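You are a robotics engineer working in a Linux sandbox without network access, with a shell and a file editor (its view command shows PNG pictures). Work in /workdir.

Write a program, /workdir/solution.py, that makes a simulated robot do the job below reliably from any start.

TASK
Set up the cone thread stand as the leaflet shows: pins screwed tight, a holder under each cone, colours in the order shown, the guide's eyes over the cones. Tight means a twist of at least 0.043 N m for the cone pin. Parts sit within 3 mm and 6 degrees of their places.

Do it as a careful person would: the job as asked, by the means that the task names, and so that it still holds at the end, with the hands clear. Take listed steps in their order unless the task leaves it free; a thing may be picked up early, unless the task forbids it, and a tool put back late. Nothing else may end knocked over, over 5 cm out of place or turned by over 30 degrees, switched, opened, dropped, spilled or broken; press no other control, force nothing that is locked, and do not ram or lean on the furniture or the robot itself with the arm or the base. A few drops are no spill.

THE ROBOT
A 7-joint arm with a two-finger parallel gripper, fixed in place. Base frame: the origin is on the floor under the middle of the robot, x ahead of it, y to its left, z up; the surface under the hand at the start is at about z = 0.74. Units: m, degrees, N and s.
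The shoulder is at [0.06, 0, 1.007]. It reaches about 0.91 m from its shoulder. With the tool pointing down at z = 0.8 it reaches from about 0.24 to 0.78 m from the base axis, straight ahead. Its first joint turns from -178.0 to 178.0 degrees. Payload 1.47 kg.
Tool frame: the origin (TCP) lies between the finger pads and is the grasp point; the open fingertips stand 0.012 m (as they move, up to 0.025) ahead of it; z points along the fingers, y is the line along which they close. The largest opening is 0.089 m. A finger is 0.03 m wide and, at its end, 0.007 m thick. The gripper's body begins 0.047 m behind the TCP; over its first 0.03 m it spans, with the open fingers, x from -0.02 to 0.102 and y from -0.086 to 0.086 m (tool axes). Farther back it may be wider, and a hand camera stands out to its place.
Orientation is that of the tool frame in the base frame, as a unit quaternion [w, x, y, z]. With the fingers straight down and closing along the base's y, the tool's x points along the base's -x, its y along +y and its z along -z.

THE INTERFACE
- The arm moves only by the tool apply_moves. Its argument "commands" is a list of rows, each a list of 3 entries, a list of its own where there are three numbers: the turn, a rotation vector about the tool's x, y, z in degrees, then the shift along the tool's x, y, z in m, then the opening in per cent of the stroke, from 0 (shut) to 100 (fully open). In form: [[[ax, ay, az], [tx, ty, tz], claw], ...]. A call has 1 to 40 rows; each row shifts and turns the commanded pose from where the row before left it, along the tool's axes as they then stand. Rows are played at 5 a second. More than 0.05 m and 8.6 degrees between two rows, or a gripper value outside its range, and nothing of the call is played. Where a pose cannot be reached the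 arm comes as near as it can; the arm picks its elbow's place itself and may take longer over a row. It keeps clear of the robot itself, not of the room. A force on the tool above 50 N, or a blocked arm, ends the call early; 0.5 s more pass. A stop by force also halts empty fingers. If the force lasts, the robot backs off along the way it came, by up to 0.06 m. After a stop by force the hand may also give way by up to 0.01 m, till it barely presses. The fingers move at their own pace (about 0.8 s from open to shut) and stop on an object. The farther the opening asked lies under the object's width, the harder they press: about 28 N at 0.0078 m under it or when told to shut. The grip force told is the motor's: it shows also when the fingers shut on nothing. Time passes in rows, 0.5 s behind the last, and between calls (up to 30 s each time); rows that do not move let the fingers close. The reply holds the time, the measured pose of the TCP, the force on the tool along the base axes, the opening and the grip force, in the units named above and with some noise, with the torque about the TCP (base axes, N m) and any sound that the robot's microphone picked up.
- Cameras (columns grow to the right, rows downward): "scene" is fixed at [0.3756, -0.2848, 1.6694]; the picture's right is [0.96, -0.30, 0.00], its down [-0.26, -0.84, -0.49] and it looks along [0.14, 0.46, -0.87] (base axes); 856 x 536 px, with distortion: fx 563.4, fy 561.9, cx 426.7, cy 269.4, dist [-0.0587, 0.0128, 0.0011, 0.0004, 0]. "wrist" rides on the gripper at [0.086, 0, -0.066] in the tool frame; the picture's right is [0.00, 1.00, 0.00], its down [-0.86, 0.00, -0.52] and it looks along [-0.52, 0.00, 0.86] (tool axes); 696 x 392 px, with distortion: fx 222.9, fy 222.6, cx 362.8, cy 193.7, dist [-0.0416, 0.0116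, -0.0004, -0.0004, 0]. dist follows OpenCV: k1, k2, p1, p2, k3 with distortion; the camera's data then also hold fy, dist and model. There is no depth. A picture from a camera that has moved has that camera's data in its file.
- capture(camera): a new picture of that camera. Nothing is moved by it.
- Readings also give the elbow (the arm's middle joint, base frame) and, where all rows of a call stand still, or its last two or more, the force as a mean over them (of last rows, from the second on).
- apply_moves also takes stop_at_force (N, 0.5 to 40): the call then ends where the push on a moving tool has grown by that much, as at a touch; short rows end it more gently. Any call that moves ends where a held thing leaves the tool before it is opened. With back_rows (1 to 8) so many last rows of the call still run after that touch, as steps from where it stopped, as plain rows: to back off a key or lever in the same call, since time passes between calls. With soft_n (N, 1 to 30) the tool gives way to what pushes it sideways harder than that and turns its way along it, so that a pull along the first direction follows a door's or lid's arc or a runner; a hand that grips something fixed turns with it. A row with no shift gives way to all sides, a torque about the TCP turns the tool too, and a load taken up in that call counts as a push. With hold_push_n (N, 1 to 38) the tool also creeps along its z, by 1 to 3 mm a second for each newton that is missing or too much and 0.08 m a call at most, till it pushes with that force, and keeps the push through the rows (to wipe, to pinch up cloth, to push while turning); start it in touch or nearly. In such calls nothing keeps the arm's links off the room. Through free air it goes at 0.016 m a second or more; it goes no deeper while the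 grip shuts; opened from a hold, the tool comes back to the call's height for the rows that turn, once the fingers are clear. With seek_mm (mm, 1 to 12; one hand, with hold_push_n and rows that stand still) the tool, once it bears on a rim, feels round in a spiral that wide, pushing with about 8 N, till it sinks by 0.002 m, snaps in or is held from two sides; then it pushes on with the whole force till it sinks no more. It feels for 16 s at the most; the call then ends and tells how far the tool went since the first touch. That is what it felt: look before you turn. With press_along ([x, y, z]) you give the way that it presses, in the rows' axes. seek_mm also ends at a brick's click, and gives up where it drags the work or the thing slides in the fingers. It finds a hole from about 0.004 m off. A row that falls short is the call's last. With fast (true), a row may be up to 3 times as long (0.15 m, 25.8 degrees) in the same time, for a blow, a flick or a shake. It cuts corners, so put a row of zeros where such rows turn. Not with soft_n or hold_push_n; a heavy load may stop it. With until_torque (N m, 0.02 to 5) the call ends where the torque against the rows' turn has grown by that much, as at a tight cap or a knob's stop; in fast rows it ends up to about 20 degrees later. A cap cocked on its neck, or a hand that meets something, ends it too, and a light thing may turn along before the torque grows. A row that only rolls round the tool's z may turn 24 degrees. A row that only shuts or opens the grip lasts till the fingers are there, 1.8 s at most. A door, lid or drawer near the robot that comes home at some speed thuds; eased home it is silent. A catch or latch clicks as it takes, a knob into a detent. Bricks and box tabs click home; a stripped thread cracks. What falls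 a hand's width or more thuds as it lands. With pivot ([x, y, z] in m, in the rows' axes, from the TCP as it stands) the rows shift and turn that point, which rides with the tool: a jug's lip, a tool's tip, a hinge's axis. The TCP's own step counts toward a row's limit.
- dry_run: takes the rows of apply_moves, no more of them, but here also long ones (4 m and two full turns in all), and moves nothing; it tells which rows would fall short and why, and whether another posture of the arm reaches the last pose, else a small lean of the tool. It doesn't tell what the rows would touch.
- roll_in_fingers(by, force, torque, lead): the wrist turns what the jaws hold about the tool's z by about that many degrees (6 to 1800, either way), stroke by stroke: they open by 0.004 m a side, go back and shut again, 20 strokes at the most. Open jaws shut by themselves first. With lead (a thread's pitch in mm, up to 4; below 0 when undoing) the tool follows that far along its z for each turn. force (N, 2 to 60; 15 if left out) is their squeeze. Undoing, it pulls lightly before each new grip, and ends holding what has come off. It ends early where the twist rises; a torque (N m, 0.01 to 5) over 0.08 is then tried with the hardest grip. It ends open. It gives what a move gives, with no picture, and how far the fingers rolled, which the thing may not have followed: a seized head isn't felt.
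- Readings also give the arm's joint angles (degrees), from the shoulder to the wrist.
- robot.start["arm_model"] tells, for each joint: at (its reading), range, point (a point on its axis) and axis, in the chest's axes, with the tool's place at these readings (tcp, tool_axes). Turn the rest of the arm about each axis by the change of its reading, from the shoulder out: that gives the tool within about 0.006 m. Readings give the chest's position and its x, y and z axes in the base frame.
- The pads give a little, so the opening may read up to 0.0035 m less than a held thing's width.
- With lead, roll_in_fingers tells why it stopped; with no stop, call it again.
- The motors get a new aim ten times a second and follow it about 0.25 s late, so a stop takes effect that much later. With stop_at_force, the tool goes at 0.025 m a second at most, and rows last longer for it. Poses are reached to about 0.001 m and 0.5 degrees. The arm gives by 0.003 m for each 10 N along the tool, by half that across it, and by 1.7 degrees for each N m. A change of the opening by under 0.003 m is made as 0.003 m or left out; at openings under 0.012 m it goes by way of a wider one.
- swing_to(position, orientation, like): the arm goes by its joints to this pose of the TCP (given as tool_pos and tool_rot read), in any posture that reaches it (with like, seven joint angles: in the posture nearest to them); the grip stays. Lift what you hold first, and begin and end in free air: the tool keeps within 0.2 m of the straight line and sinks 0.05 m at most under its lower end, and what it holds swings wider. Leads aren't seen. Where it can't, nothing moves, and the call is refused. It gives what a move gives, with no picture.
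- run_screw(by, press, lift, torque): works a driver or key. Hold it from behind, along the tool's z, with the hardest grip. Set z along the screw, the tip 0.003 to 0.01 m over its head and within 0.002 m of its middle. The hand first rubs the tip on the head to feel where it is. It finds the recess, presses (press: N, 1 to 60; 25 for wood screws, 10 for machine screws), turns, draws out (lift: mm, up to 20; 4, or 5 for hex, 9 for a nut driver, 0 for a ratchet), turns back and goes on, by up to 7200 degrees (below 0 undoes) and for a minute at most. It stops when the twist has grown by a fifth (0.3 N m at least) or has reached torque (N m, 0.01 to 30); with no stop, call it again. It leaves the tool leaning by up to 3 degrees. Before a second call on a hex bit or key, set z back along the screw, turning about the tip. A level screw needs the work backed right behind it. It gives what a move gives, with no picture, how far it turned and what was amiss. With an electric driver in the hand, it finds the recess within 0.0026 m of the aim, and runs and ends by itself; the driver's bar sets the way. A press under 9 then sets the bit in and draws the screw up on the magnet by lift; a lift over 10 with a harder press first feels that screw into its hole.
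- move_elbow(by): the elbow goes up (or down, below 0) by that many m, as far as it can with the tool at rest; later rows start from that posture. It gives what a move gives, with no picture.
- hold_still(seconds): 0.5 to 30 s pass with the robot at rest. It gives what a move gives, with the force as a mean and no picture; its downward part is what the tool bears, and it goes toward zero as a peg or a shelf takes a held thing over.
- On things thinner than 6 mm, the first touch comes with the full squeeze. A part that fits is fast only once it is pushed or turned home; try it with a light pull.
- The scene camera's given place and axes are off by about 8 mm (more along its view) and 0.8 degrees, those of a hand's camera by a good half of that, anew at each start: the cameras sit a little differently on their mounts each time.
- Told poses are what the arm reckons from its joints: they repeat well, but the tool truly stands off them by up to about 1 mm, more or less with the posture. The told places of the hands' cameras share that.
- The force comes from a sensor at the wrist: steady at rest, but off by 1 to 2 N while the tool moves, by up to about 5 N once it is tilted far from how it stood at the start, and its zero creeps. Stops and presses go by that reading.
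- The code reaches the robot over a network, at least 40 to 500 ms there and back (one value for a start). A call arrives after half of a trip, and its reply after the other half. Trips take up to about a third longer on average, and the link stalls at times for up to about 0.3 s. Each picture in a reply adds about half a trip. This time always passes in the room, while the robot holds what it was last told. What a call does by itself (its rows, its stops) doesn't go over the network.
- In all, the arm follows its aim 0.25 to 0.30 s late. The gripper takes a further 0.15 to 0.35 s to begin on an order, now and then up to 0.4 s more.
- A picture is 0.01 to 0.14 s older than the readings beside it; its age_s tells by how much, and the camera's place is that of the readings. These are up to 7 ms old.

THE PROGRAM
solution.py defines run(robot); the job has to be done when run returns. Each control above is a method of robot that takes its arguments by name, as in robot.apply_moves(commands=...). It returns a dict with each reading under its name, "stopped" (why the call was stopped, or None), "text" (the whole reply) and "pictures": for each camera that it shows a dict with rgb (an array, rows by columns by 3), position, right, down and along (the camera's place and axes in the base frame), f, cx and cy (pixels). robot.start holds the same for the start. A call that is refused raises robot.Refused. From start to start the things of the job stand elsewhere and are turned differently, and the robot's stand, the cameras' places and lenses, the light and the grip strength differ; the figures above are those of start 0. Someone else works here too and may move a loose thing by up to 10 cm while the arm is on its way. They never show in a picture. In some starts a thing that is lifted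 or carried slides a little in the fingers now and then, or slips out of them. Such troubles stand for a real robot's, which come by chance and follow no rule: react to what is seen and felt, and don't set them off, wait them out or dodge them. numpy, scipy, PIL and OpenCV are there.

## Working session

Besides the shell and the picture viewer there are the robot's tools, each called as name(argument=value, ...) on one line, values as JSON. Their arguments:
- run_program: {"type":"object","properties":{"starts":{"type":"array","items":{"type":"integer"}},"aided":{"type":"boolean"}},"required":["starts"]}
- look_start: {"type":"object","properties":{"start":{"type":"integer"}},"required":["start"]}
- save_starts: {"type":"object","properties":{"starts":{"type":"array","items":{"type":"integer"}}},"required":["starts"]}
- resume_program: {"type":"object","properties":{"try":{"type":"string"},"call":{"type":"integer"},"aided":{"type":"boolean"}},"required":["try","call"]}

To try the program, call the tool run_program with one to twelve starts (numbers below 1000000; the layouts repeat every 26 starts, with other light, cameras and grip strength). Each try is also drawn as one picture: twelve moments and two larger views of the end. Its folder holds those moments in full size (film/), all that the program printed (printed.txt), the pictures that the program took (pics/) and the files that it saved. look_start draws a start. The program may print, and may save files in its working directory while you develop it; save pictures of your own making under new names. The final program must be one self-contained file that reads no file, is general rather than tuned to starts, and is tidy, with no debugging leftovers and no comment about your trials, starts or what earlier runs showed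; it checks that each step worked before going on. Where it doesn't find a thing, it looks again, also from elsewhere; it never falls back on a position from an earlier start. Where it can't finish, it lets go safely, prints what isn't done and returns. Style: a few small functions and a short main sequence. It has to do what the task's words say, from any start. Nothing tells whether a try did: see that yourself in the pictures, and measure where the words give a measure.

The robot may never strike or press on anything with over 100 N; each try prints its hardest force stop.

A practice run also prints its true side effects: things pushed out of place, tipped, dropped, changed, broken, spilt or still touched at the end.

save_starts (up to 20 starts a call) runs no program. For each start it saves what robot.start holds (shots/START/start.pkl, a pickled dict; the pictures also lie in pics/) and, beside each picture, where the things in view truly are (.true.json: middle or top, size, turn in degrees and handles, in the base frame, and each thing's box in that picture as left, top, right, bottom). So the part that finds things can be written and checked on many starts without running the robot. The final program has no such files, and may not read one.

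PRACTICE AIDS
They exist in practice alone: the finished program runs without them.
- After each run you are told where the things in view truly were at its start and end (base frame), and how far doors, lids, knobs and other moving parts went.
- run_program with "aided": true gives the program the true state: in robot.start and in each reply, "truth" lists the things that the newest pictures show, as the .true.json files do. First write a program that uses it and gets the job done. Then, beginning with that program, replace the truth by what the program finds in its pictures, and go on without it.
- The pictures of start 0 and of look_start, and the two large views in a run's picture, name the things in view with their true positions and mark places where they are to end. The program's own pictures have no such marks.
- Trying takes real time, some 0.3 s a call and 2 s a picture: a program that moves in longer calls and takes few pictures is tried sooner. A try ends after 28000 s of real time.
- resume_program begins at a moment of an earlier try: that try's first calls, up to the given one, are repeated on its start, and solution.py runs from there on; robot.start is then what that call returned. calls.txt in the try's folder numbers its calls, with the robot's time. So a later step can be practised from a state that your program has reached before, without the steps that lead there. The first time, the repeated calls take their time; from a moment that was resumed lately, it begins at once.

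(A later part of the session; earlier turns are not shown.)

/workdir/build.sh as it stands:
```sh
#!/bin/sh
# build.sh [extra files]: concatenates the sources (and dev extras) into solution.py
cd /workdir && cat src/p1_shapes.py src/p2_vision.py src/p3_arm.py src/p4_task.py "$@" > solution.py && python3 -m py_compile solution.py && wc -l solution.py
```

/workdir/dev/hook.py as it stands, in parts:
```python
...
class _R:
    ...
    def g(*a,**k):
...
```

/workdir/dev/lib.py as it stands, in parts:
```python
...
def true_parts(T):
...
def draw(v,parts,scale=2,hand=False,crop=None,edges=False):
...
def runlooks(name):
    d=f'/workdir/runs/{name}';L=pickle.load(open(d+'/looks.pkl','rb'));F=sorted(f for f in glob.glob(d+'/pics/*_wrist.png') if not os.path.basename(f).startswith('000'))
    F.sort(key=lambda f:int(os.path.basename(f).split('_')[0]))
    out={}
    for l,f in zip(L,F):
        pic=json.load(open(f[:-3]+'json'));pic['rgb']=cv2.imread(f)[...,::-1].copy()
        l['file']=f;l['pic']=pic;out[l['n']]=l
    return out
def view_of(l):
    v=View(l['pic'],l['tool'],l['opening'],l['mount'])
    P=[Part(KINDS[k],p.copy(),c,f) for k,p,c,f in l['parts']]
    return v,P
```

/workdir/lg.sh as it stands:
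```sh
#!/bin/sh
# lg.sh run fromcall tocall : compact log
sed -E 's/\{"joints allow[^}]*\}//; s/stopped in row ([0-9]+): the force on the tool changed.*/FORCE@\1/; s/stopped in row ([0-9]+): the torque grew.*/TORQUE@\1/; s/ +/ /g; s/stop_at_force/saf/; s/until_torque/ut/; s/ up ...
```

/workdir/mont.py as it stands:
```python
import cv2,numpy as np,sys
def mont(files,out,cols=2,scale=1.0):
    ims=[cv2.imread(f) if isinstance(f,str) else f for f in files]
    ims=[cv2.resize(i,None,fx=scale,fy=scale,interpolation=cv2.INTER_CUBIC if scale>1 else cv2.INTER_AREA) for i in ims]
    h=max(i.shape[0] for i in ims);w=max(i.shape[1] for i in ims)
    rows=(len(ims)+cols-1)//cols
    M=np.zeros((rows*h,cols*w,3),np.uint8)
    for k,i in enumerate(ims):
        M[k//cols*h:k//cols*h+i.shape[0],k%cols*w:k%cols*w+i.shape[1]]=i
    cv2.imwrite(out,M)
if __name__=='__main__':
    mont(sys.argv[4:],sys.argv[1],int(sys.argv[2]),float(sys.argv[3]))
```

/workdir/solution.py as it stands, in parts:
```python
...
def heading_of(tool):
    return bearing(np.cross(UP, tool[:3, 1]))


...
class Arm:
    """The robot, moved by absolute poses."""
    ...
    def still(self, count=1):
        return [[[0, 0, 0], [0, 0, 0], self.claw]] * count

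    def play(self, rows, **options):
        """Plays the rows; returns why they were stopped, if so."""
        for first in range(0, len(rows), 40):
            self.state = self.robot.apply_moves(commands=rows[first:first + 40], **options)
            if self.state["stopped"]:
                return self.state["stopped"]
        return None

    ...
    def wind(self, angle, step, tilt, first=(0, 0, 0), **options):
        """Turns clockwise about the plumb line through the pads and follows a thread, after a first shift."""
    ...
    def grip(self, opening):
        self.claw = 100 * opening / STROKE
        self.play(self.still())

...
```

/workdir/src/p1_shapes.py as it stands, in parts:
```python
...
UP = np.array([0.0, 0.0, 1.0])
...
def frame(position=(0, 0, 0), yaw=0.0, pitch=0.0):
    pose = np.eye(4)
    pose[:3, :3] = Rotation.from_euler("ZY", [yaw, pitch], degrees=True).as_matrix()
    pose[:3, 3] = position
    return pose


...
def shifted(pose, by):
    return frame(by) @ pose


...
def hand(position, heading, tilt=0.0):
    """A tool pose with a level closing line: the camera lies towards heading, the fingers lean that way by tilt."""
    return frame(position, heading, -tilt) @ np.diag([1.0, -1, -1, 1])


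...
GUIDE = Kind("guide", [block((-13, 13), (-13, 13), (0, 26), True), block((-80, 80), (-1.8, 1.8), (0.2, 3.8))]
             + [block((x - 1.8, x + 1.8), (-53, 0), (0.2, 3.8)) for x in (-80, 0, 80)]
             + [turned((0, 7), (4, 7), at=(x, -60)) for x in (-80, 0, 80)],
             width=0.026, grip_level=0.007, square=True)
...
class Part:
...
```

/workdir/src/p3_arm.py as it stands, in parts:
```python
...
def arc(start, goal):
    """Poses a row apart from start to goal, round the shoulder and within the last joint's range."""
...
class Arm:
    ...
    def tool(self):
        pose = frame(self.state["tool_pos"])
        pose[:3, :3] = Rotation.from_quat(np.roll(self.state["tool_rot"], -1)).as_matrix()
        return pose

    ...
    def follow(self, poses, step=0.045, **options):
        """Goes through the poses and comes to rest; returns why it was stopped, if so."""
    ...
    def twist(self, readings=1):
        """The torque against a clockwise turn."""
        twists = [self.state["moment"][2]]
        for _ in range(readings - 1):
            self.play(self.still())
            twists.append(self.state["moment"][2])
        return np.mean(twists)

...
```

```bash
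cd /workdir && ./lg.sh 013_start10 572 604 230 | grep -v -E 'File|~~|\^\^' | head -60; ./lg.sh 013_start9 70 89 150 | cut -c1-130; grep -h -c search runs/013_start*/log.txt; grep -h -E 'TROUBLE|search' runs/013_start{1,10}/log.txt
```

```text
1191.9 #572 . 3 [553.5 310.5 992.5] h-7.6 t30.1 F [ 0.7 -0.2 -0.5] M-0.010 w26.1 J3 -21 J7 63 
1194.1 #573 check_load
1194.1 #573 -> load [-13.9 -0.6 35.6] [ 31. -0.4 -90.4] 0.46
1194.1 #573 confirm base[519.8 314.9 739.8] y-97.8
1194.1 #573 -> True base[520.3 315.7 740.1] y-97.7 0.63
1194.1 #573 -> [554.5 310.2 955.8] h-7.3 t31.0 cpu0.2
1194.1 #573 seat [554.5 310.2 955.8] h-7.3 t31.0 0.020
1194.1 #574 . 3 [553.8 309.6 983.5] h-7.6 t30.7 F [ 0.8 -0.2 -0.7] M-0.010 w26.1 J3 -21 J7 65 
1196.3 #575 . 3 [555.1 310.5 978.9] h-7.0 t31.0 F [ 0.6 -0.3 -0.4] M0.000 w26.1 J3 -21 J7 65 
1197.8 #576 . 12 {'saf': 4} [555. 310.8 975.1] h-7.7 t30.9 F [ 0.3 -0.4 0. ] M0.000 w26.1 J3 -21 J7 66 FORCE@5
1199.6 #577 . 5 {'seek_mm': 2} [554.2 312.1 974.7] h-8.2 t31.4 F [ 0.5 -0.4 8.1] M-0.020 w26.1 J3 -19 J7 68 {'the tool went since the first touch': [-0.0009, 0.001, -0.0001]}
1217.1 #578 . 11 {'saf': 4} [554.9 309.7 975.1] h-6.7 t30.9 F [ 0.8 -0.3 -0.5] M0.010 w26.1 J3 -19 J7 65 FORCE@4
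1218.8 #579 . 5 {'seek_mm': 3} [556.7 310.3 974.6] h-7.1 t31.0 F [ 0.4 -0.3 7.2] M-0.020 w26.1 J3 -17 J7 66 {'the tool went since the first touch': [0.0023, 0.0001, 0.0001]}
1236.4 #580 . 11 {'saf': 4} [554.5 309.7 974.8] h-6.5 t30.8 F [ 0.8 -0.2 -0.7] M-0.010 w26.1 J3 -17 J7 65 FORCE@4
1238.2 #581 . 5 {'seek_mm': 4} [555.7 309. 974.7] h-7.8 t30.8 F [ 0.6 -0.4 8.3] M-0.010 w26.1 J3 -16 J7 66 {'the tool went since the first touch': [0.0011, -0.0006, 0.0]}
1255.7 #582 . 5 [ 555.1 307.8 1003.8] h-6.8 t30.3 F [ 1. -0.2 -0.8] M-0.020 w26.1 J3 -15 J7 62 
1257.6 #582 !! TROUBLE the guide didn't go in
1257.6 #582 aim . 0.038
1257.6 #583 . 3 [554.3 310.6 993. ] h-7.3 t31.0 F [ 0.9 -0.2 -0.6] M-0.010 w26.1 J3 -15 J7 65 
1259.1 #584 check_load
1259.1 #584 -> load [-14.5 -0.6 35.6] [ 31.5 -0.7 -90.8] 0.48
1259.1 #584 confirm base[520.3 315.7 740.1] y-97.7
1259.1 #584 -> True base[520.2 315.9 740.3] y-97.7 0.68
1259.1 #584 -> [554.5 310.1 956.2] h-6.9 t31.5 cpu0.1
1259.1 #584 seat [554.5 310.1 956.2] h-6.9 t31.5 0.020
1259.1 #585 . 3 [554.7 309.8 984.3] h-6.9 t31.7 F [ 0.7 -0.2 -0.8] M-0.010 w26.1 J3 -15 J7 66 
1261.3 #586 . 3 [554.7 309.9 978.9] h-6.9 t31.4 F [ 0.7 0. -0.6] M-0.030 w26.1 J3 -15 J7 66 
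1262.8 #587 . 12 {'saf': 4} [554.3 310.6 974.7] h-6.9 t31.4 F [ 0.7 -0.2 -0.1] M-0.010 w26.1 J3 -15 J7 67 FORCE@5
1264.7 #588 . 5 {'seek_mm': 2} [552.9 310.1 974.7] h-7.5 t31.9 F [ 0.9 -0.3 6.8] M-0.020 w26.1 J3 -14 J7 69 {'the tool went since the first touch': [-0.0018, -0.0008, -0.0001]}
1282.2 #589 . 11 {'saf': 4} [554.6 310.7 974.9] h-6.5 t31.1 F [ 1. -0.1 -0.2] M-0.010 w26.1 J3 -13 J7 66 FORCE@4
1283.8 #590 . 5 {'seek_mm': 3} [557.2 310.6 974.6] h-6.7 t31.3 F [ 0.1 -0.4 7.2] M-0.020 w26.1 J3 -12 J7 66 {'the tool went since the first touch': [0.0023, 0.0003, 0.0001]}
1301.5 #591 . 11 {'saf': 4} [554.8 309.3 974.7] h-6.6 t31.3 F [ 0.9 0. -0.4] M-0.030 w26.1 J3 -12 J7 67 FORCE@4
1303.2 #592 . 5 {'seek_mm': 4} [555.1 310.6 974.7] h-7.6 t31.5 F [ 0.9 -0.1 6.8] M-0.040 w26.1 J3 -11 J7 68 {'the tool went since the first touch': [0.0002, 0.0008, -0.0001]}
1320.7 #593 . 5 [ 554.1 309.3 1002.9] h-6.7 t31.5 F [ 0.9 0.1 -0.6] M-0.050 w26.1 J3 -10 J7 65 
1322.6 #593 !! TROUBLE the guide didn't go in
1322.6 #593 aim . 0.038
1322.6 #594 . 3 [554.4 310.1 994.3] h-6.7 t31.5 F [ 0.8 0. -0.6] M-0.030 w26.1 J3 -10 J7 65 
1324.1 #595 check_load
1324.1 #595 -> load [-14.3 -0.7 35.3] [ 31.7 -0.8 -90.9] 0.57
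1324.1 #595 confirm base[520.2 315.9 740.3] y-97.7
1324.1 #595 -> True base[520.3 315.7 740.2] y-97.8 0.69
1324.1 #595 -> [554.5 309.7 955.7] h-6.9 t31.7 cpu0.2
1324.1 #595 seat [554.5 309.7 955.7] h-6.9 t31.7 0.020
1324.1 #596 . 3 [554.7 310.4 983.8] h-7.2 t31.5 F [ 1. -0.1 -0.7] M-0.020 w26.1 J3 -10 J7 67 
1326.4 #597 . 3 [554.2 309. 978.7] h-6.7 t31.6 F [ 0.9 -0.1 -0.5] M-0.020 w26.1 J3 -10 J7 67 
1327.9 #598 . 12 {'saf': 4} [555.4 310.8 974.6] h-7.1 t31.8 F [ 0.8 -0.2 0. ] M-0.020 w26.1 J3 -10 J7 68 FORCE@5
1329.7 #599 . 5 {'seek_mm': 2} [553.6 309.3 974.5] h-8.2 t32.0 F [ 0.8 -0.4 7.1] M-0.010 w26.1 J3 -9 J7 70 {'the tool went since the first touch': [-0.0017, -0.0014, -0.0001]}
1347.3 #600 . 11 {'saf': 4} [554.1 309.7 974.5] h-5.7 t31.8 F [0.9 0. 0.4] M-0.030 w26.1 J3 -8 J7 67 FORCE@4
1349.0 #601 . 5 {'seek_mm': 3} [553.4 307.2 974.5] h-5.8 t31.6 F [ 0.9 -0.1 7. ] M0.000 w26.1 J3 -7 J7 67 {'the tool went since the first touch': [-0.0002, -0.0033, -0.0001]}
1366.6 #602 . 11 {'saf': 4} [555.1 309.5 974.5] h-6.8 t31.7 F [ 0.9 -0.1 -0.2] M-0.030 w26.1 J3 -7 J7 68 FORCE@4
1368.3 #603 . 5 {'seek_mm': 4} [556.1 310.5 974.7] h-7.8 t32.0 F [ 0.3 -0.5 7.9] M-0.020 w26.1 J3 -6 J7 70 {'the tool went since the first touch': [0.0005, 0.001, 0.0]}
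1385.8 #604 . 5 [ 554.8 309.5 1003. ] h-6.9 t31.5 F [ 0.9 -0.2 -0.6] M-0.010 w26.1 J3 -6 J7 65 
1387.7 #604 !! TROUBLE the guide didn't go in
1387.7 #604 Traceback (most recent call last):
 try:_run(_R(robot))
 bench.fit(bench.loose(GUIDE), SOCKET)
 r=f(*a,**k)
 self.seat(self.aim(goals, rise), depth * MM)
 r=f(*a,**k)
 raise Trouble(f"the {self.load.kind.name} didn't go in")
 156.1 #70 . 16 [674. 395.3 830.2] h92.7 t15.0 F [-0.3 0.2 0.2] M-0.010 w21.6 J3 24 J7 -61 
 160.0 #71 . 1 [677. 394.7 830.8] h92.4 t14.9 F [7.3 3. 0. ] M-0.050 w10.1 J3 24 J7 -61 
 161.4 #72 . 3 [676.5 394.8 830.8] h87.7 t14.9 F [3.9 0.9 0.2] M-0.040 w10.1 J3 22 J7 -56 
 162.6 #73 . 3 [675.7 394.8 830.7] h82.8 t14.9 F [3.6 0.4 0.2] M-0.030 w10.1 J3 21 J7 -51 
 163.8 #74 . 3 [675. 395. 831.] h78.1 t14.8 F [4.2 1.1 0. ] M-0.020 w10.1 J3 20 J7 -46 
 165.1 #75 . 3 [674.5 395.1 830.9] h72.8 t15.1 F [2.7 0.2 0.1] M-0.030 w10.1 J3 19 J7 -41 
 166.3 #76 . 14 {'ut': 0.07} [669.6 403.9 830.6] h-16.7 t15.1 F [5.1 6.2 0.3] M0.040 w10.1 J3 -11 J7 56 
 170.5 #77 . 1 [669.6 404. 830.6] h-16.7 t15.1 F [-0.4 0. 0.1] M-0.010 w22.1 J3 -11 J7 56 
 172.5 #78 . 16 [673.7 394.5 829.7] h92.9 t14.8 F [-0.1 -0.1 0.1] M0.000 w22.1 J3 24 J7 -61 
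 176.3 #79 . 1 [676.9 394. 830.5] h92.7 t14.9 F [7.5 2.3 0. ] M-0.070 w10.1 J3 24 J7 -61 
 177.5 #80 . 3 [676. 393.9 830.5] h87.7 t15.0 F [6.6 1.2 0. ] M-0.080 w10.1 J3 23 J7 -56 
 178.8 #81 . 3 [675.5 394.1 830.4] h82.9 t14.9 F [5. 1.2 0.1] M-0.030 w10.1 J3 22 J7 -51 
 180.0 #82 . 3 [674.8 394.2 830.4] h77.9 t15.1 F [ 5. 1.3 -0.1] M-0.030 w10.1 J3 20 J7 -46 
 181.2 #83 . 14 {'ut': 0.07} [669.1 403.3 830.4] h-16.7 t15.2 F [4.6 7.7 0.4] M0.060 w10.1 J3 -11 J7 56 
 185.4 #84 . 1 [669.1 403.3 830.4] h-16.7 t15.2 F [4.1 7.7 0.1] M0.060 w10.1 J3 -11 J7 56 
 186.2 #85 . 1 [669.1 403.3 830.4] h-16.7 t15.2 F [4. 7.2 0. ] M0.050 w10.1 J3 -11 J7 56 
 187.2 #86 . 1 [669.1 403.3 830.4] h-16.8 t15.2 F [ 4.1 7. -0.1] M0.050 w10.1 J3 -11 J7 56 
 188.0 #86 let_go pin[677.9 402.1 756. ] y178.6 [677.9 402.1 750. ] h-1.4 t180.0
 188.0 #87 . 1 [669.1 403.3 830.4] h-16.9 t15.2 F [-0.3 0.4 0.1] M-0.030 w37.9 J3 -11 J7 56 
 189.6 #88 . 4 [670. 399.4 885.4] h-16.9 t14.8 F [-0.4 0.3 0. ] M-0.020 w37.9 J3 -11 J7 55 
 191.1 #88 inspect pin[677.9 402.1 750. ] y178.6
 191.1 #89 confirm base[596.5 385.7 741. ] y178.6
 191.1 #89 -> True base[597.1 385.6 740.6] y178.4 0.76
 191.1 #89 -> True 0.83 pin[678.3 402.1 750.9] y178.4 up1
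 191.1 #89 -> True cpu0.6
 191.1 #89 fit pin[506.9 477.1 744.3] y-0.7 (0, -19)
 191.1 #89 take pin[506.9 477.1 744.3] y-0.7 . 0.021
 191.1 #89 reach_round pin[506.9 477.1 744.3] y-0.7 .
 191.1 #89 best_grip pin[506.9 477.1 744.3] y-0.7 . 0.021 .
 191.1 #89 -> ['2.930', '30', '0'] cpu0.8
0
0
3
3
0
0
0
0
1191.9 #571    !! TROUBLE the guide isn't seen in the fingers
1257.6 #582   !! TROUBLE the guide didn't go in
1322.6 #593   !! TROUBLE the guide didn't go in
1387.7 #604   !! TROUBLE the guide didn't go in
```

```bash
cd /workdir && cat > dev/a2.py <<'E'
exec(open('/workdir/dev/lib.py').read())
ims=[]
L=runlooks('013_start10')
for n in [n for n in L if n>=564][:4]:
    l=L[n];v,P=view_of(l)
    if l['load']: g=Part(GUIDE,v.tool@l['load'][1])
    else: g=[p for p in P if p.kind is GUIDE][0]
    T=[p for p in true_parts(l['truth']) if p.kind is GUIDE]
    print(n,g.position,g.yaw,[(t.position,t.yaw) for t in T],[t for t in l['truth'] if 'guide' in t['name']])
    ims.append(draw(v,[g],2)[200:700,300:1150])
cv2.imwrite('tmp/a.png',np.vstack([np.hstack(ims[:2]),np.hstack(ims[2:])]))
E
OMP_NUM_THREADS=1 python3 dev/a2.py
```

```text
564 [0.556 0.648 0.74 ] -16.922067709085084 [(array([0.55 , 0.646, 0.74 ]), np.float64(-15.999999999999996))] [{'name': 'thread guide', 'centre': [0.543, 0.621, 0.753], 'size': [0.174, 0.079, 0.026], 'yaw': -16.0, 'tilt': 0, 'foot_top_z': [0.74, 0.766]}]
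567 [0.551 0.646 0.74 ] -16.80035920121593 [(array([0.55 , 0.646, 0.74 ]), np.float64(-15.999999999999996))] [{'name': 'thread guide', 'centre': [0.543, 0.621, 0.753], 'size': [0.174, 0.079, 0.026], 'yaw': -16.0, 'tilt': 0, 'foot_top_z': [0.74, 0.766]}]
571 [0.562 0.309 0.955] -97.58162878247774 [(array([0.562, 0.309, 0.954]), np.float64(-98.00000000000001))] [{'name': 'thread guide', 'centre': [0.536, 0.313, 0.968], 'size': [0.174, 0.079, 0.026], 'yaw': -98.0, 'tilt': 0, 'foot_top_z': [0.954, 0.981]}]
573 [0.56  0.31  0.956] -97.4712467788811 [(array([0.56 , 0.31 , 0.955]), np.float64(-98.00000000000001))] [{'name': 'thread guide', 'centre': [0.534, 0.314, 0.968], 'size': [0.174, 0.079, 0.026], 'yaw': -98.0, 'tilt': 0, 'foot_top_z': [0.955, 0.982]}]
```

View /workdir/tmp/a.png

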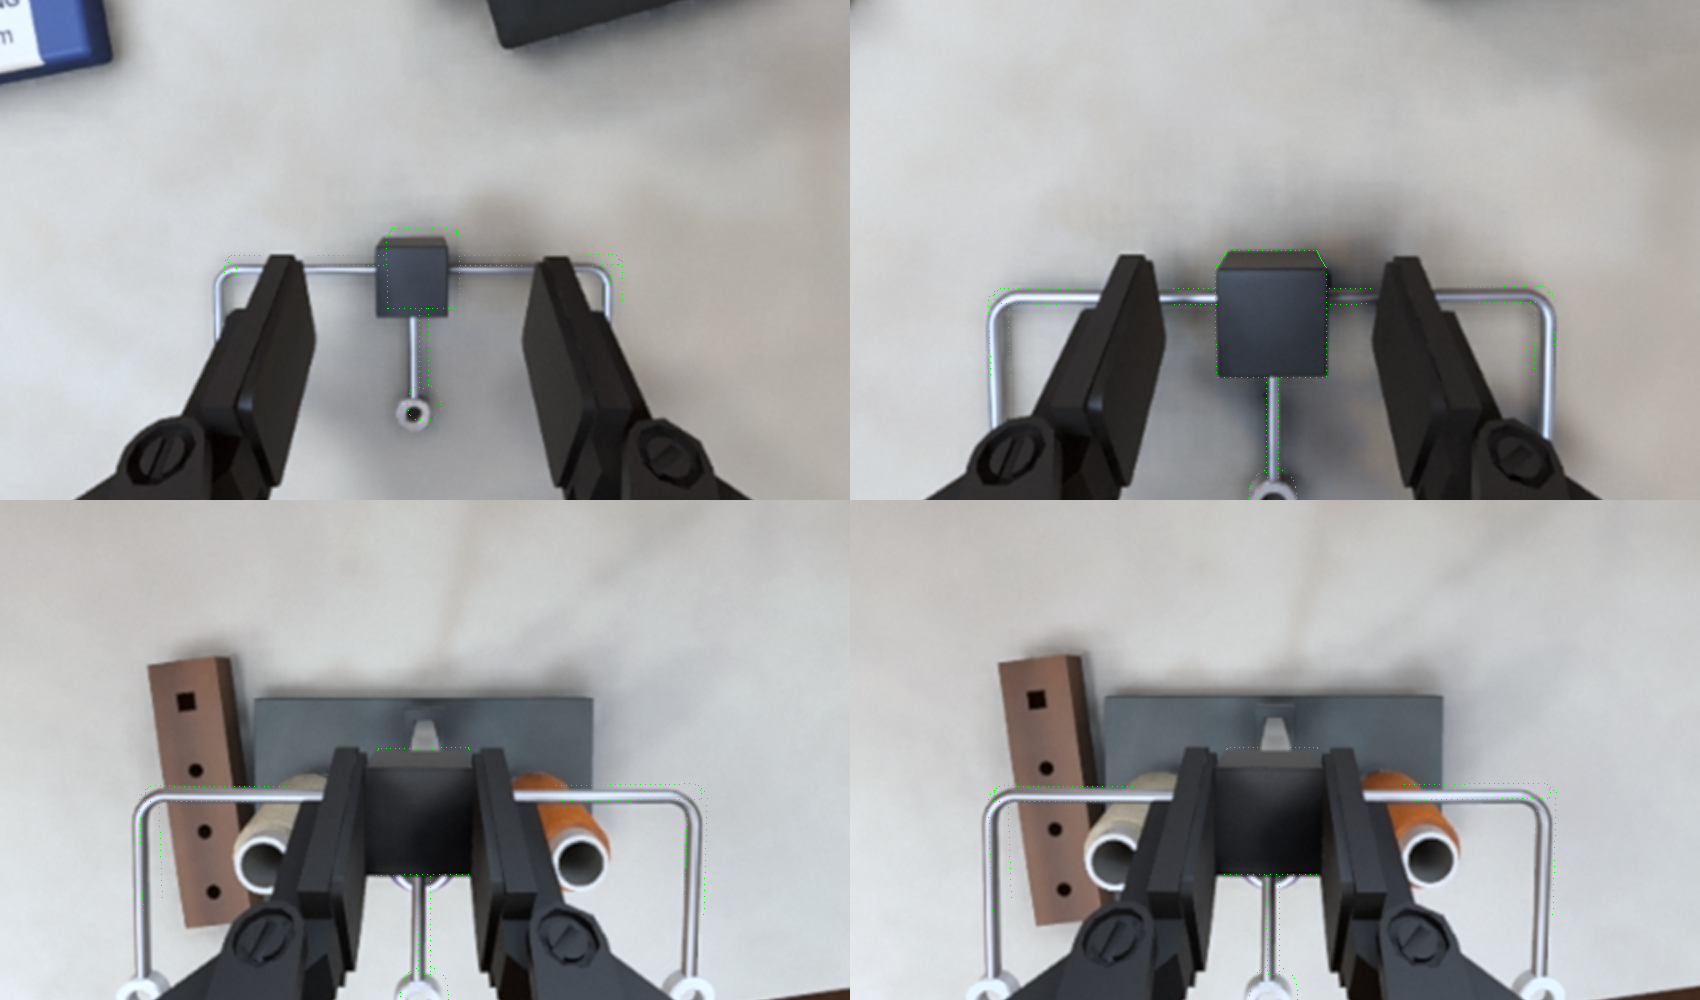

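```bash
cd /workdir && cp solution.py tmp/sol013.py && cat > dev/e_tight.py <<'E'


def run(robot):
    arm = Arm(robot); arm.claw = 0
    def say(tag):
        s = arm.state
        pins = [t for t in s.get('truth', []) if t['name'] == 'cone pin' and abs(t['centre'][1] - s['tool_pos'][1]) < 0.02]
        print(tag, f"h{heading_of(arm.tool):.1f}", 'M', s['moment'], 'F', s['ft_force'], 'w', s['grip_width'], 'ff', s['finger_force'], [(p['yaw'], p['centre'][2]) for p in pins], s.get('stopped'))
    arm.state = {**robot.start}
    r = robot.capture(camera='wrist'); print([k for k in r])
    arm.play(arm.still()); say('start')
    arm.wind(20, 8, 0); say('20')
    for i in range(16):
        arm.wind(3, 3, 0); say('+3')
    for i in range(3):
        arm.play([[[0, 0, 4], [0, 0, 0], 0]] * 3); say('+12 no rest')
    for i in range(2):
        arm.play([[[0, 0, 16], [0, 0, 0], 0]] * 2); say('+32 fast no rest')
    arm.grip(0.022); say('open')
    arm.state = robot.roll_in_fingers(by=60, force=60, torque=0.1, lead=1); say('roll'); print(arm.state['text'][-900:])
    arm.grip(0); say('shut')
    for i in range(12):
        arm.wind(-3, 3, 0); say('-3')
    arm.grip(0.022); say('open')
    arm.state = robot.roll_in_fingers(by=120, force=60, torque=0.06, lead=1); say('roll'); print(arm.state['text'][-900:])
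E
./build.sh dev/e_tight.py
```

```text
1018 solution.py
```

resume_program(try="013_start7", call=72, aided=true)

```text
start 7: the program ran to its end; ended at 262 s after 41 calls; force stops 0; side effects: none; picture: runs/014_start7/film.png
truly, at the start (base frame, m): cone stand base middle [0.547, 0.238, 0.764], turned -86.0 degrees; cone holder middle [0.507, 0.0, 0.757], turned 125.0 degrees; thread cone middle [0.434, 0.087, 0.79], turned 88.0 degrees; cone holder middle [0.677, 0.132, 0.757], turned 140.0 degrees; thread cone middle [0.661, -0.056, 0.79], turned 146.0 degrees; cone holder middle [0.365, -0.052, 0.757], turned 178.0 degrees; thread cone middle [0.392, 0.323, 0.79], turned 122.0 degrees; square mast middle [0.6, 0.425, 0.834], turned -90.0 degrees; thread guide middle [0.415, 0.503, 0.753], turned 2.0 degrees; cone pin middle [0.46, 0.425, 0.784], turned -90.0 degrees; cone pin middle [0.505, 0.425, 0.784], turned -90.0 degrees; cone pin middle [0.55, 0.425, 0.784], turned -90.0 degrees; plain roller middle [0.51, -0.16, 0.758], turned -90.0 degrees; leader roller middle [0.518, -0.216, 0.758], turned -90.0 degrees; leader roller middle [0.518, -0.272, 0.758], turned -90.0 degrees; plain roller middle [0.51, -0.328, 0.758], turned -90.0 degrees
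truly, at the end (base frame, m): cone stand base middle [0.547, 0.238, 0.764], turned -86.0 degrees; cone holder middle [0.507, 0.0, 0.757], turned 125.0 degrees; thread cone middle [0.434, 0.087, 0.79], turned 88.0 degrees; thread cone middle [0.661, -0.056, 0.79], turned 146.0 degrees; cone holder middle [0.365, -0.052, 0.757], turned 178.0 degrees; thread cone middle [0.392, 0.323, 0.79], turned 122.0 degrees; square mast middle [0.6, 0.425, 0.834], turned -90.0 degrees; thread guide middle [0.415, 0.503, 0.753], turned 2.0 degrees; cone pin middle [0.522, 0.316, 0.79], turned -74.0 degrees; cone pin middle [0.505, 0.425, 0.784], turned -90.0 degrees; cone pin middle [0.55, 0.425, 0.784], turned -90.0 degrees; cone stand leaflet middle [0.851, 0.168, 0.873], turned -85.0 degrees; address label middle [0.623, 0.73, 0.815], turned -90.0 degrees; binding pack middle [0.42, 0.735, 0.748], turned -6.0 degrees; label feeder middle [0.661, 0.73, 0.777], turned -90.0 degrees
truly, parts that move: pink mailer right inner wall turns from 90 (shut) to 0 (open) degrees: 0 at the start, 0 to 0 on the way, 0 at the end
.7, 0.5] w 0.01 ff 22.1 [(-86.0, 0.79)] None
open h16.4 M [0.05, -0.12, 0.01] F [-0.7, -0.4, 0.2] w 0.022 ff 0.0 [(-86.0, 0.79)] None
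roll h-43.7 M [0.0, 0.01, 0.01] F [0.1, 0.0, 0.1] w 0.0168 ff 0.0 [(-86.0, 0.79)] None
t: 230.6
tool_pos: [0.5216, 0.3167, 0.8266]
tool_rot: [-0.001, 0.928, -0.372, 0.0]
ft_force: [0.1, 0.0, 0.1]
mean force: [-0.25, 0.0, 0.24]
moment: [0.0, 0.01, 0.01]
grip_width: 0.0168
finger_force: 0.0
joint angles: [46.0, 27.1, -12.9, 105.7, 8.0, 48.0, 72.8]
elbow: [0.193, 0.1198, 1.2451]
chest position: [-0.0002, 0.0, 1.0069]
chest axes: [[1.0, 0.0, 0.0], [0.0, 1.0, 0.0], [0.0, 0.0, 1.0]]
fingers rolled: 60.0
strokes: 1
shut h-43.7 M [0.05, -0.06, 0.0] F [-0.3, -0.4, 0.0] w 0.01 ff 22.0 [(-86.0, 0.79)] None
-3 h-41.0 M [0.05, -0.02, -0.04] F [0.2, -0.6, 0.1] w 0.01 ff 21.8 [(-86.0, 0.79)] None
-3 h-38.0 M [0.09, -0.05, -0.02] F [0.1, -1.0, -0.3] w 0.01 ff 22.0 [(-86.0, 0.79)] None
-3 h-35.0 M [0.09, -0.08, -0.01] F [0.0, -1.1, 0.1] w 0.01 ff 21.6 [(-86.0, 0.79)] None
-3 h-31.7 M [0.08, -0.07, -0.01] F [-0.7, -0.6, 0.5] w 0.01 ff 22.0 [(-86.0, 0.79)] None
-3 h-28.8 M [0.01, -0.05, -0.03] F [0.1, -0.2, -0.1] w 0.0096 ff 22.1 [(-86.0, 0.79)] None
-3 h-26.1 M [0.03, -0.05, -0.03] F [-0.4, -0.3, 0.1] w 0.01 ff 22.2 [(-85.0, 0.79)] None
-3 h-22.8 M [0.01, -0.07, -0.04] F [-0.4, 0.1, 0.1] w 0.01 ff 21.9 [(-83.0, 0.79)] None
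-3 h-19.8 M [0.08, -0.09, -0.03] F [-0.5, -0.5, 0.3] w 0.01 ff 22.0 [(-80.0, 0.79)] None
-3 h-16.8 M [0.1, -0.08, -0.01] F [-0.3, -1.0, 0.6] w 0.01 ff 21.7 [(-77.0, 0.79)] None
-3 h-13.7 M [0.01, 0.01, -0.03] F [0.1, -0.1, 0.0] w 0.01 ff 22.3 [(-74.0, 0.79)] None
-3 h-10.9 M [0.05, 0.03, -0.02] F [0.3, -0.3, -0.3] w 0.01 ff 21.9 [(-71.0, 0.79)] None
-3 h-7.8 M [0.08, 0.02, 0.0] F [0.2, -0.7, 0.2] w 0.01 ff 21.8 [(-69.0, 0.79)] None
open h-7.8 M [0.1, 0.04, 0.01] F [0.3, -0.8, 0.0] w 0.022 ff 0.0 [(-69.0, 0.79)] None
roll h-16.7 M [0.04, 0.01, 0.0] F [0.1, -0.3, 0.0] w 0.016 ff 0.0 [(-74.0, 0.79)] the twist at the wrist rose to the torque asked for
t: 261.9
tool_pos: [0.5217, 0.3164, 0.8264]
tool_rot: [0.0, 0.989, -0.145, 0.0]
ft_force: [0.1, -0.3, 0.0]
mean force: [0.02, -0.28, -0.03]
moment: [0.04, 0.01, 0.0]
grip_width: 0.016
finger_force: 0.0
joint angles: [41.3, 26.7, -7.6, 105.6, 4.6, 47.9, 48.1]
elbow: [0.199, 0.1118, 1.2449]
chest position: [-0.0002, 0.0, 1.0069]
chest axes: [[1.0, 0.0, 0.0], [0.0, 1.0, 0.0], [0.0, 0.0, 1.0]]
fingers rolled: 2.0
strokes: 2
stopped: the twist at the wrist rose to the torque asked for
```

```bash
cd /workdir; head -28 runs/014_start7/printed.txt; grep -l -r "finger_force\|ff" runs/*/printed.txt | head; grep -h -o "finger_force[': ]*[0-9.]*" -r runs/00*/printed.txt | sort | uniq -c | sort -rn | head
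```

```text
['stopped', 'text', 'taken', 'truth', 'pictures']
start h-175.8 M [0.06, -0.03, 0.01] F [-0.1, -0.9, -0.3] w 0.01 ff 22.0 [(-23.0, 0.79)] None
20 h164.4 M [0.01, -0.04, -0.01] F [0.0, -0.4, -0.1] w 0.01 ff 21.9 [(-43.0, 0.79)] None
+3 h161.4 M [0.11, -0.02, 0.0] F [-0.1, -0.8, -0.4] w 0.01 ff 22.1 [(-46.0, 0.79)] None
+3 h158.2 M [0.06, 0.01, 0.0] F [-0.1, -0.3, 0.1] w 0.01 ff 22.3 [(-49.0, 0.79)] None
+3 h155.4 M [0.03, -0.08, -0.01] F [-0.5, -0.3, -0.1] w 0.01 ff 22.1 [(-52.0, 0.79)] None
+3 h152.3 M [0.02, -0.06, 0.01] F [-0.3, -0.3, -0.2] w 0.01 ff 21.8 [(-55.0, 0.79)] None
+3 h149.1 M [0.02, -0.01, 0.0] F [0.0, -0.2, 0.4] w 0.01 ff 22.0 [(-58.0, 0.79)] None
+3 h146.5 M [0.02, -0.04, 0.01] F [-0.3, 0.0, 0.3] w 0.01 ff 21.7 [(-61.0, 0.79)] None
+3 h143.2 M [0.05, -0.06, 0.02] F [-0.4, -0.3, 0.2] w 0.01 ff 22.4 [(-64.0, 0.79)] None
+3 h140.5 M [0.06, -0.01, 0.03] F [0.1, -0.6, 0.1] w 0.01 ff 21.7 [(-67.0, 0.79)] None
+3 h137.5 M [0.06, -0.02, 0.03] F [0.0, -0.5, 0.3] w 0.01 ff 21.6 [(-70.0, 0.79)] None
+3 h134.5 M [0.07, -0.05, 0.03] F [-0.3, -0.5, 0.5] w 0.01 ff 22.2 [(-73.0, 0.79)] None
+3 h131.2 M [0.0, -0.08, 0.03] F [1.0, -1.4, 0.4] w 0.01 ff 21.9 [(-76.0, 0.79)] None
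+3 h128.7 M [0.07, -0.11, 0.06] F [-0.1, -1.2, 0.5] w 0.01 ff 22.3 [(-79.0, 0.79)] None
+3 h125.4 M [0.1, -0.08, 0.04] F [-0.2, -1.1, 0.3] w 0.01 ff 21.8 [(-82.0, 0.79)] None
+3 h122.3 M [0.12, -0.01, 0.06] F [0.1, -1.0, 0.3] w 0.01 ff 21.7 [(-85.0, 0.79)] None
+3 h119.3 M [0.11, -0.08, 0.05] F [-0.8, -0.4, 0.4] w 0.01 ff 21.8 [(-86.0, 0.79)] None
+3 h116.5 M [0.03, -0.09, 0.06] F [-0.4, -0.5, 0.6] w 0.01 ff 21.8 [(-86.0, 0.79)] None
+12 no rest h104.5 M [0.03, -0.07, 0.05] F [-0.5, -0.5, -0.2] w 0.01 ff 21.7 [(-86.0, 0.79)] None
+12 no rest h92.4 M [0.02, -0.08, 0.02] F [-0.5, 0.2, 0.5] w 0.01 ff 22.0 [(-86.0, 0.79)] None
+12 no rest h80.3 M [0.12, -0.03, 0.04] F [-0.8, -0.6, 0.0] w 0.01 ff 22.1 [(-86.0, 0.79)] None
+32 fast no rest h48.3 M [0.08, -0.02, 0.02] F [0.0, -0.9, 0.4] w 0.01 ff 21.9 [(-86.0, 0.79)] None
+32 fast no rest h16.4 M [0.07, -0.11, 0.04] F [-0.5, -0.7, 0.5] w 0.01 ff 22.1 [(-86.0, 0.79)] None
open h16.4 M [0.05, -0.12, 0.01] F [-0.7, -0.4, 0.2] w 0.022 ff 0.0 [(-86.0, 0.79)] None
roll h-43.7 M [0.0, 0.01, 0.01] F [0.1, 0.0, 0.1] w 0.0168 ff 0.0 [(-86.0, 0.79)] None
t: 230.6
tool_pos: [0.5216, 0.3167, 0.8266]
runs/004_start0/printed.txt
runs/005_start0/printed.txt
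runs/006_start0/printed.txt
runs/008_start0/printed.txt
runs/014_start7/printed.txt
      4 finger_force: 0.0
      3 finger_force: 0.1
      1 finger_force: 28.4
      1 finger_force: 28.3
      1 finger_force'
```

```bash
cd /workdir && for s in 1 2 5 10; do echo "start $s"; ./lg.sh 013_start$s 0 700 150 | grep -E ' \. [0-9]|screw|let_go' | awk '/screw/{on=1;printf "\n  pin:"} /let_go/{on=0} on&&/ \. /{for(i=1;i<=NF;i++) if($i~/^M/) m=substr($i,2); if($0~/w(9|10)\./) printf " %s%d%s", ($4==1?"":"|"), m*100, ($0~/TORQUE/?"T":"")}' | cut -c1-700; echo; done; grep -n "ff\b\|finger_force" runs/008_start0/printed.txt | head -5
cat > dev/e_tight.py <<'E'


def run(robot):
    arm = Arm(robot); arm.claw = 0
    def yaw():
        return [(t['yaw']) for t in arm.state.get('truth', []) if t['name'] == 'cone pin' and abs(t['centre'][1] - arm.state['tool_pos'][1]) < 0.03]
    robot.capture(camera='wrist')
    arm.play(arm.still()); start = arm.tool
    arm.wind(60, 8, 0); print(yaw())
    for dz, dx in ((0, 0), (-0.012, 0), (-0.024, 0), (0.012, 0), (0.022, 0), (0, 0.008), (0, 0.012)):
        arm.grip(0.04)
        tool = shifted(hand(start[:3, 3], 100), UP * dz) @ frame([dx, 0, 0])
        arm.follow(arc(arm.tool, tool)); arm.follow([tool])
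        idle = arm.twist(3)
        arm.grip(0); M = []
        for i in range(12):
            arm.wind(3, 3, 0); M.append(arm.state['moment'][2])
        print(dz, dx, round(idle, 3), np.round(np.array(M) * 100), np.mean(M[3:]).round(3), arm.state['finger_force'], arm.state['ft_force'], yaw())
E
./build.sh dev/e_tight.py
```

```text
start 1

  pin: -1 |2 -2 |4 -3 |-4 |-3 |-3 |3 -3 |0T -4 |-4 |-2 |-3 |-4 |-3 |-2 |-2 |-1 |3 -4 |4 -6 |-5 |-6 |-4 |0T |1 -2 |-3 |-2 |-2 |-1 |0 |-2 |3 -3 |4 -4 |-3 |-4 |-2 |6 -6 |-6 |-4 |-4 |1T |2 -4 |-2 |-4 |-2 |-3 |-2 |-3 |2 -4 |4 -5 |-7 |-5 |-4 |3 -7 |-1T |0 -3 |-4 |-4 |-2 |-2 |-2 |-1 |-3 |4 -4 |-4 |-3 |-4 |2T -2 |-1 |-2 |-1 |1 |-1 |-2 |-1 |-2T |5 |7 5 5 4 |8 6 4 3 |8 5 5 5 |11 8 7 6
  pin: 0 |-1 0 |-2 0 |0 0 |-2 0 |-2 -1 |0 -1 |0 1 |-7T |6 |6 |6 |7 |9 7 6 5 |4 |3 |6 |9 8 7 6
  pin: 0 |0 0 |1 1 |-1 0 |-1 0 |-1 -1 |-1 1 |-1 1 |-6T |4 |7 |4 |5 |10 7 5 4 |8 6 6 5 |3 |4 |4 |8 6 6 5 |6 |2 |7 |8 7 3 3 |8 6 6 5 |3 |7 |7 |6 |8 5 5 4 |4 |6 |6 |7 |3 |7 |6 |8 7 6 5 |5 |5 |7 |5 |8 6 5 4 |3 |6 |6 |10 8 7 6

start 2

  pin: -1 |0 0 |0 0 |0 -1 |-2 0 |-1 0 |-2 -1 |-2 0 |-7T |4 |3 |5 |6 |7 |4 |5 |9 6 4 4 |6 |4 |-1 |8 8 1 6 |5 |7 |1 |6 |7 |5 |4 |-1 |8 7 5 4 |5 |7 |3 |2 |1 |-8T |5 |4 |5 |8 7 4 3 |8 7 5 5 |4 |3 |4 |4 |8 7 5 4 |2 |6 |3 |8 6 6 5 |4 |4 |5 |8 2 2 2 |6 |5 |6 |4 -2 |6 |6 |6 |4 |5 |8 6 3 3 |7 7 5 5 |6 |5 |8 6 4 3 |5 |7 5 4 4 |3 |2 |6 |7 5 5 4 |6 |1 |4 |5 |6 |6 |-1 |8 8 7 7
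  pin: 0 |0 0 |-2 0 |-1 1 |-1 -1 |-2 0 |-1 1 |0 -1 |-6T |4 |3 |8 4 4 4 |8 6 5 5 |5 |1 |-1 |6 |7 6 5 4 |3 |1 |4 |7 5 5 5 |6 |2 |5 |5 |6 |3 |6 |6 |7 6 5 5 |5 |3 |7 3 3 2 |7 5 5 5 |8 7 6 5 |4 |4 |7 5 4 4 |9 7 6 6

start 5

  pin: 0 |-2 1 |-2 -2 |-1 -2 |-1 0 |-2 -1 |-1 -1 |-1 0 |-8T |5 |6 3 2 2 |4 |7 5 4 3 |7 3 2 1 |1 |10 5 4 3 |8 6 5 5
  pin: 0 |0 0 |-2 -2 |0 0 |-2 0 |-1 -1 |-1 0 |-1 0 |-9T |4 |8 5 4 3 |7 6 5 4 |6 |5 |7 4 3 3 |7 2 2 2 |7 5 5 4 |2 |6 |8 4 4 4 |10 9 7 6
  pin: 0 |-3 -3 |-3 -1 |-2 0 |-2 -1 |-2 -3 |-2 0 |-1
  pin:
  pin:

start 10

  pin: -1 |-1 0 |0 1 |-1 -1 |-1 0 |-3 0 |0 0 |-1 0 |-5T |3 |3 |7 1 1 1 |9 6 5 5 |4 |6 |7 5 4 3 |10 8 4 3 |13 12 8 6
  pin: -1 |-1 -1 |-1 -1 |0 -1 |0 0 |1 -1 |-1 -1 |-1 0 |-8T |5 |8 7 6 5 |8 5 4 3 |3 |4 |9 6 4 3 |10 6 5 4 |4 |5 |6 |8 6 5 5 |5 |3 |7 |6 |5 |6 |2 |6 |9 7 6 6 |4 |5 |6 |6 |7 |5 |0 |7 |10 7 6 5 |6 |0 |4 |9 8 4 4 |6 |4 |3 |3 |6 |7 |-1 |5 |9 6 6 4 |8 5 5 4 |7 |2 |3 |8 6 5 5 |8 4 3 3 |1 0 |4 |6 |8 7 4 4 |8 7 5 4 |6 |5 |7 4 3 3 |9 7 6 5 |5 |2 |5 |5 |7 6 5 4 |2 |2 |7 3 3 3 |9 7 6 5 |5 |0 |6 |8 4 3 3 |5 |3 |5 |5 |7 6 5 4 |6 |1 |5 |9 7 4 4 |7 5 4 4 |5 |3 |8 4 4 3 |9 7 6 5 |4 |2 |4 |7 4 3 3 |8 7 5 4 |4 |5 |8 5 3 3 |6 |5 |2 |5 |5 |8 6 4 9 |5 |5 |7 6 2 2 |8 7 6 5 |8 7 5 4 |4 |3 |4 |7 5 5 3 |2 |6 -1 |3 |4 |7 4 3 3 |7 4 4 4 |5 |6 |7 4 4 3 |9 7 7 5
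  pin: -2 |-1 -2 |0 -1 |1 0 |-1 -1 |-2 0 |-1 0 |0 -1 |-6T |1 |4 |5 |5 |10 6 6 5

16: t: 367.7 | tool_pos: [0.5958, 0.2367, 0.8274] | ft_force: [0.2, 0.3, -0.3] | mean force: [0.23, 0.34, -0.15] | moment: [-0.03, 0.02, -0.01] | grip_width: 0.0157 | finger_force: 0.0 | joint angles: [43.2, 32.8, -22.8, 98.6, 15.5, 51.3, 160.7] | fingers rolled: 90.0 | strokes: 2 7.3
1011 solution.py
```

resume_program(try="013_start7", call=72, aided=true)

```text
start 7: the program ran to its end; ended at 366 s after 129 calls; force stops 0; side effects: cone pin0 is still touched; picture: runs/015_start7/film.png
truly, at the start (base frame, m): cone stand base middle [0.547, 0.238, 0.764], turned -86.0 degrees; cone holder middle [0.507, 0.0, 0.757], turned 125.0 degrees; thread cone middle [0.434, 0.087, 0.79], turned 88.0 degrees; cone holder middle [0.677, 0.132, 0.757], turned 140.0 degrees; thread cone middle [0.661, -0.056, 0.79], turned 146.0 degrees; cone holder middle [0.365, -0.052, 0.757], turned 178.0 degrees; thread cone middle [0.392, 0.323, 0.79], turned 122.0 degrees; square mast middle [0.6, 0.425, 0.834], turned -90.0 degrees; thread guide middle [0.415, 0.503, 0.753], turned 2.0 degrees; cone pin middle [0.46, 0.425, 0.784], turned -90.0 degrees; cone pin middle [0.505, 0.425, 0.784], turned -90.0 degrees; cone pin middle [0.55, 0.425, 0.784], turned -90.0 degrees; plain roller middle [0.51, -0.16, 0.758], turned -90.0 degrees; leader roller middle [0.518, -0.216, 0.758], turned -90.0 degrees; leader roller middle [0.518, -0.272, 0.758], turned -90.0 degrees; plain roller middle [0.51, -0.328, 0.758], turned -90.0 degrees
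truly, at the end (base frame, m): cone stand base middle [0.547, 0.238, 0.764], turned -85.0 degrees; cone holder middle [0.507, 0.0, 0.757], turned 125.0 degrees; thread cone middle [0.434, 0.087, 0.79], turned 88.0 degrees; cone holder middle [0.677, 0.132, 0.757], turned 140.0 degrees; thread cone middle [0.661, -0.056, 0.79], turned 146.0 degrees; cone holder middle [0.365, -0.052, 0.757], turned 178.0 degrees; thread cone middle [0.392, 0.323, 0.79], turned 122.0 degrees; square mast middle [0.6, 0.425, 0.834], turned -90.0 degrees; thread guide middle [0.415, 0.503, 0.753], turned 2.0 degrees; cone pin middle [0.521, 0.316, 0.79], turned -85.0 degrees; cone pin middle [0.505, 0.425, 0.784], turned -90.0 degrees; cone pin middle [0.55, 0.425, 0.784], turned -90.0 degrees; cone stand leaflet middle [0.851, 0.168, 0.873], turned -85.0 degrees; address label middle [0.623, 0.73, 0.815], turned -90.0 degrees; binding pack middle [0.42, 0.735, 0.748], turned -6.0 degrees; label feeder middle [0.661, 0.73, 0.777], turned -90.0 degrees
[-82.0]
0 0 -0.003 [ 3. -1.  0.  6.  5.  4.  5.  6.  6.  4.  3.  5.] 0.049 21.6 [-0.8, -0.9, 0.3] [-86.0]
-0.012 0 0.01 [6. 5. 6. 3. 5. 1. 8. 7. 4. 7. 4. 5.] 0.049 21.7 [-2.6, -2.1, 0.8] [-86.0]
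-0.024 0 0.0 [7. 2. 5. 1. 5. 6. 7. 7. 7. 4. 5. 3.] 0.05 21.8 [-3.0, -0.5, 1.0] [-86.0]
0.012 0 0.01 [5. 5. 3. 1. 4. 5. 5. 6. 4. 3. 3. 2.] 0.037 21.5 [0.2, -0.3, 0.2] [-86.0]
0.022 0 0.01 [ 5.  5.  3.  4.  4.  5.  6.  6.  7. -3.  2.  5.] 0.04 21.8 [0.6, -0.5, 0.7] [-86.0]
0 0.008 0.013 [ 6.  6.  6.  4.  8.  9. 11. 11.  9.  6.  9.  6.] 0.081 22.2 [8.8, 0.8, 0.6] [-86.0]
0 0.012 0.013 [ 5.  6.  7.  7. 15. 12. 13. 16. 11. 12. 12. 13.] 0.123 21.3 [8.9, 0.8, 0.1] [-85.0]
```

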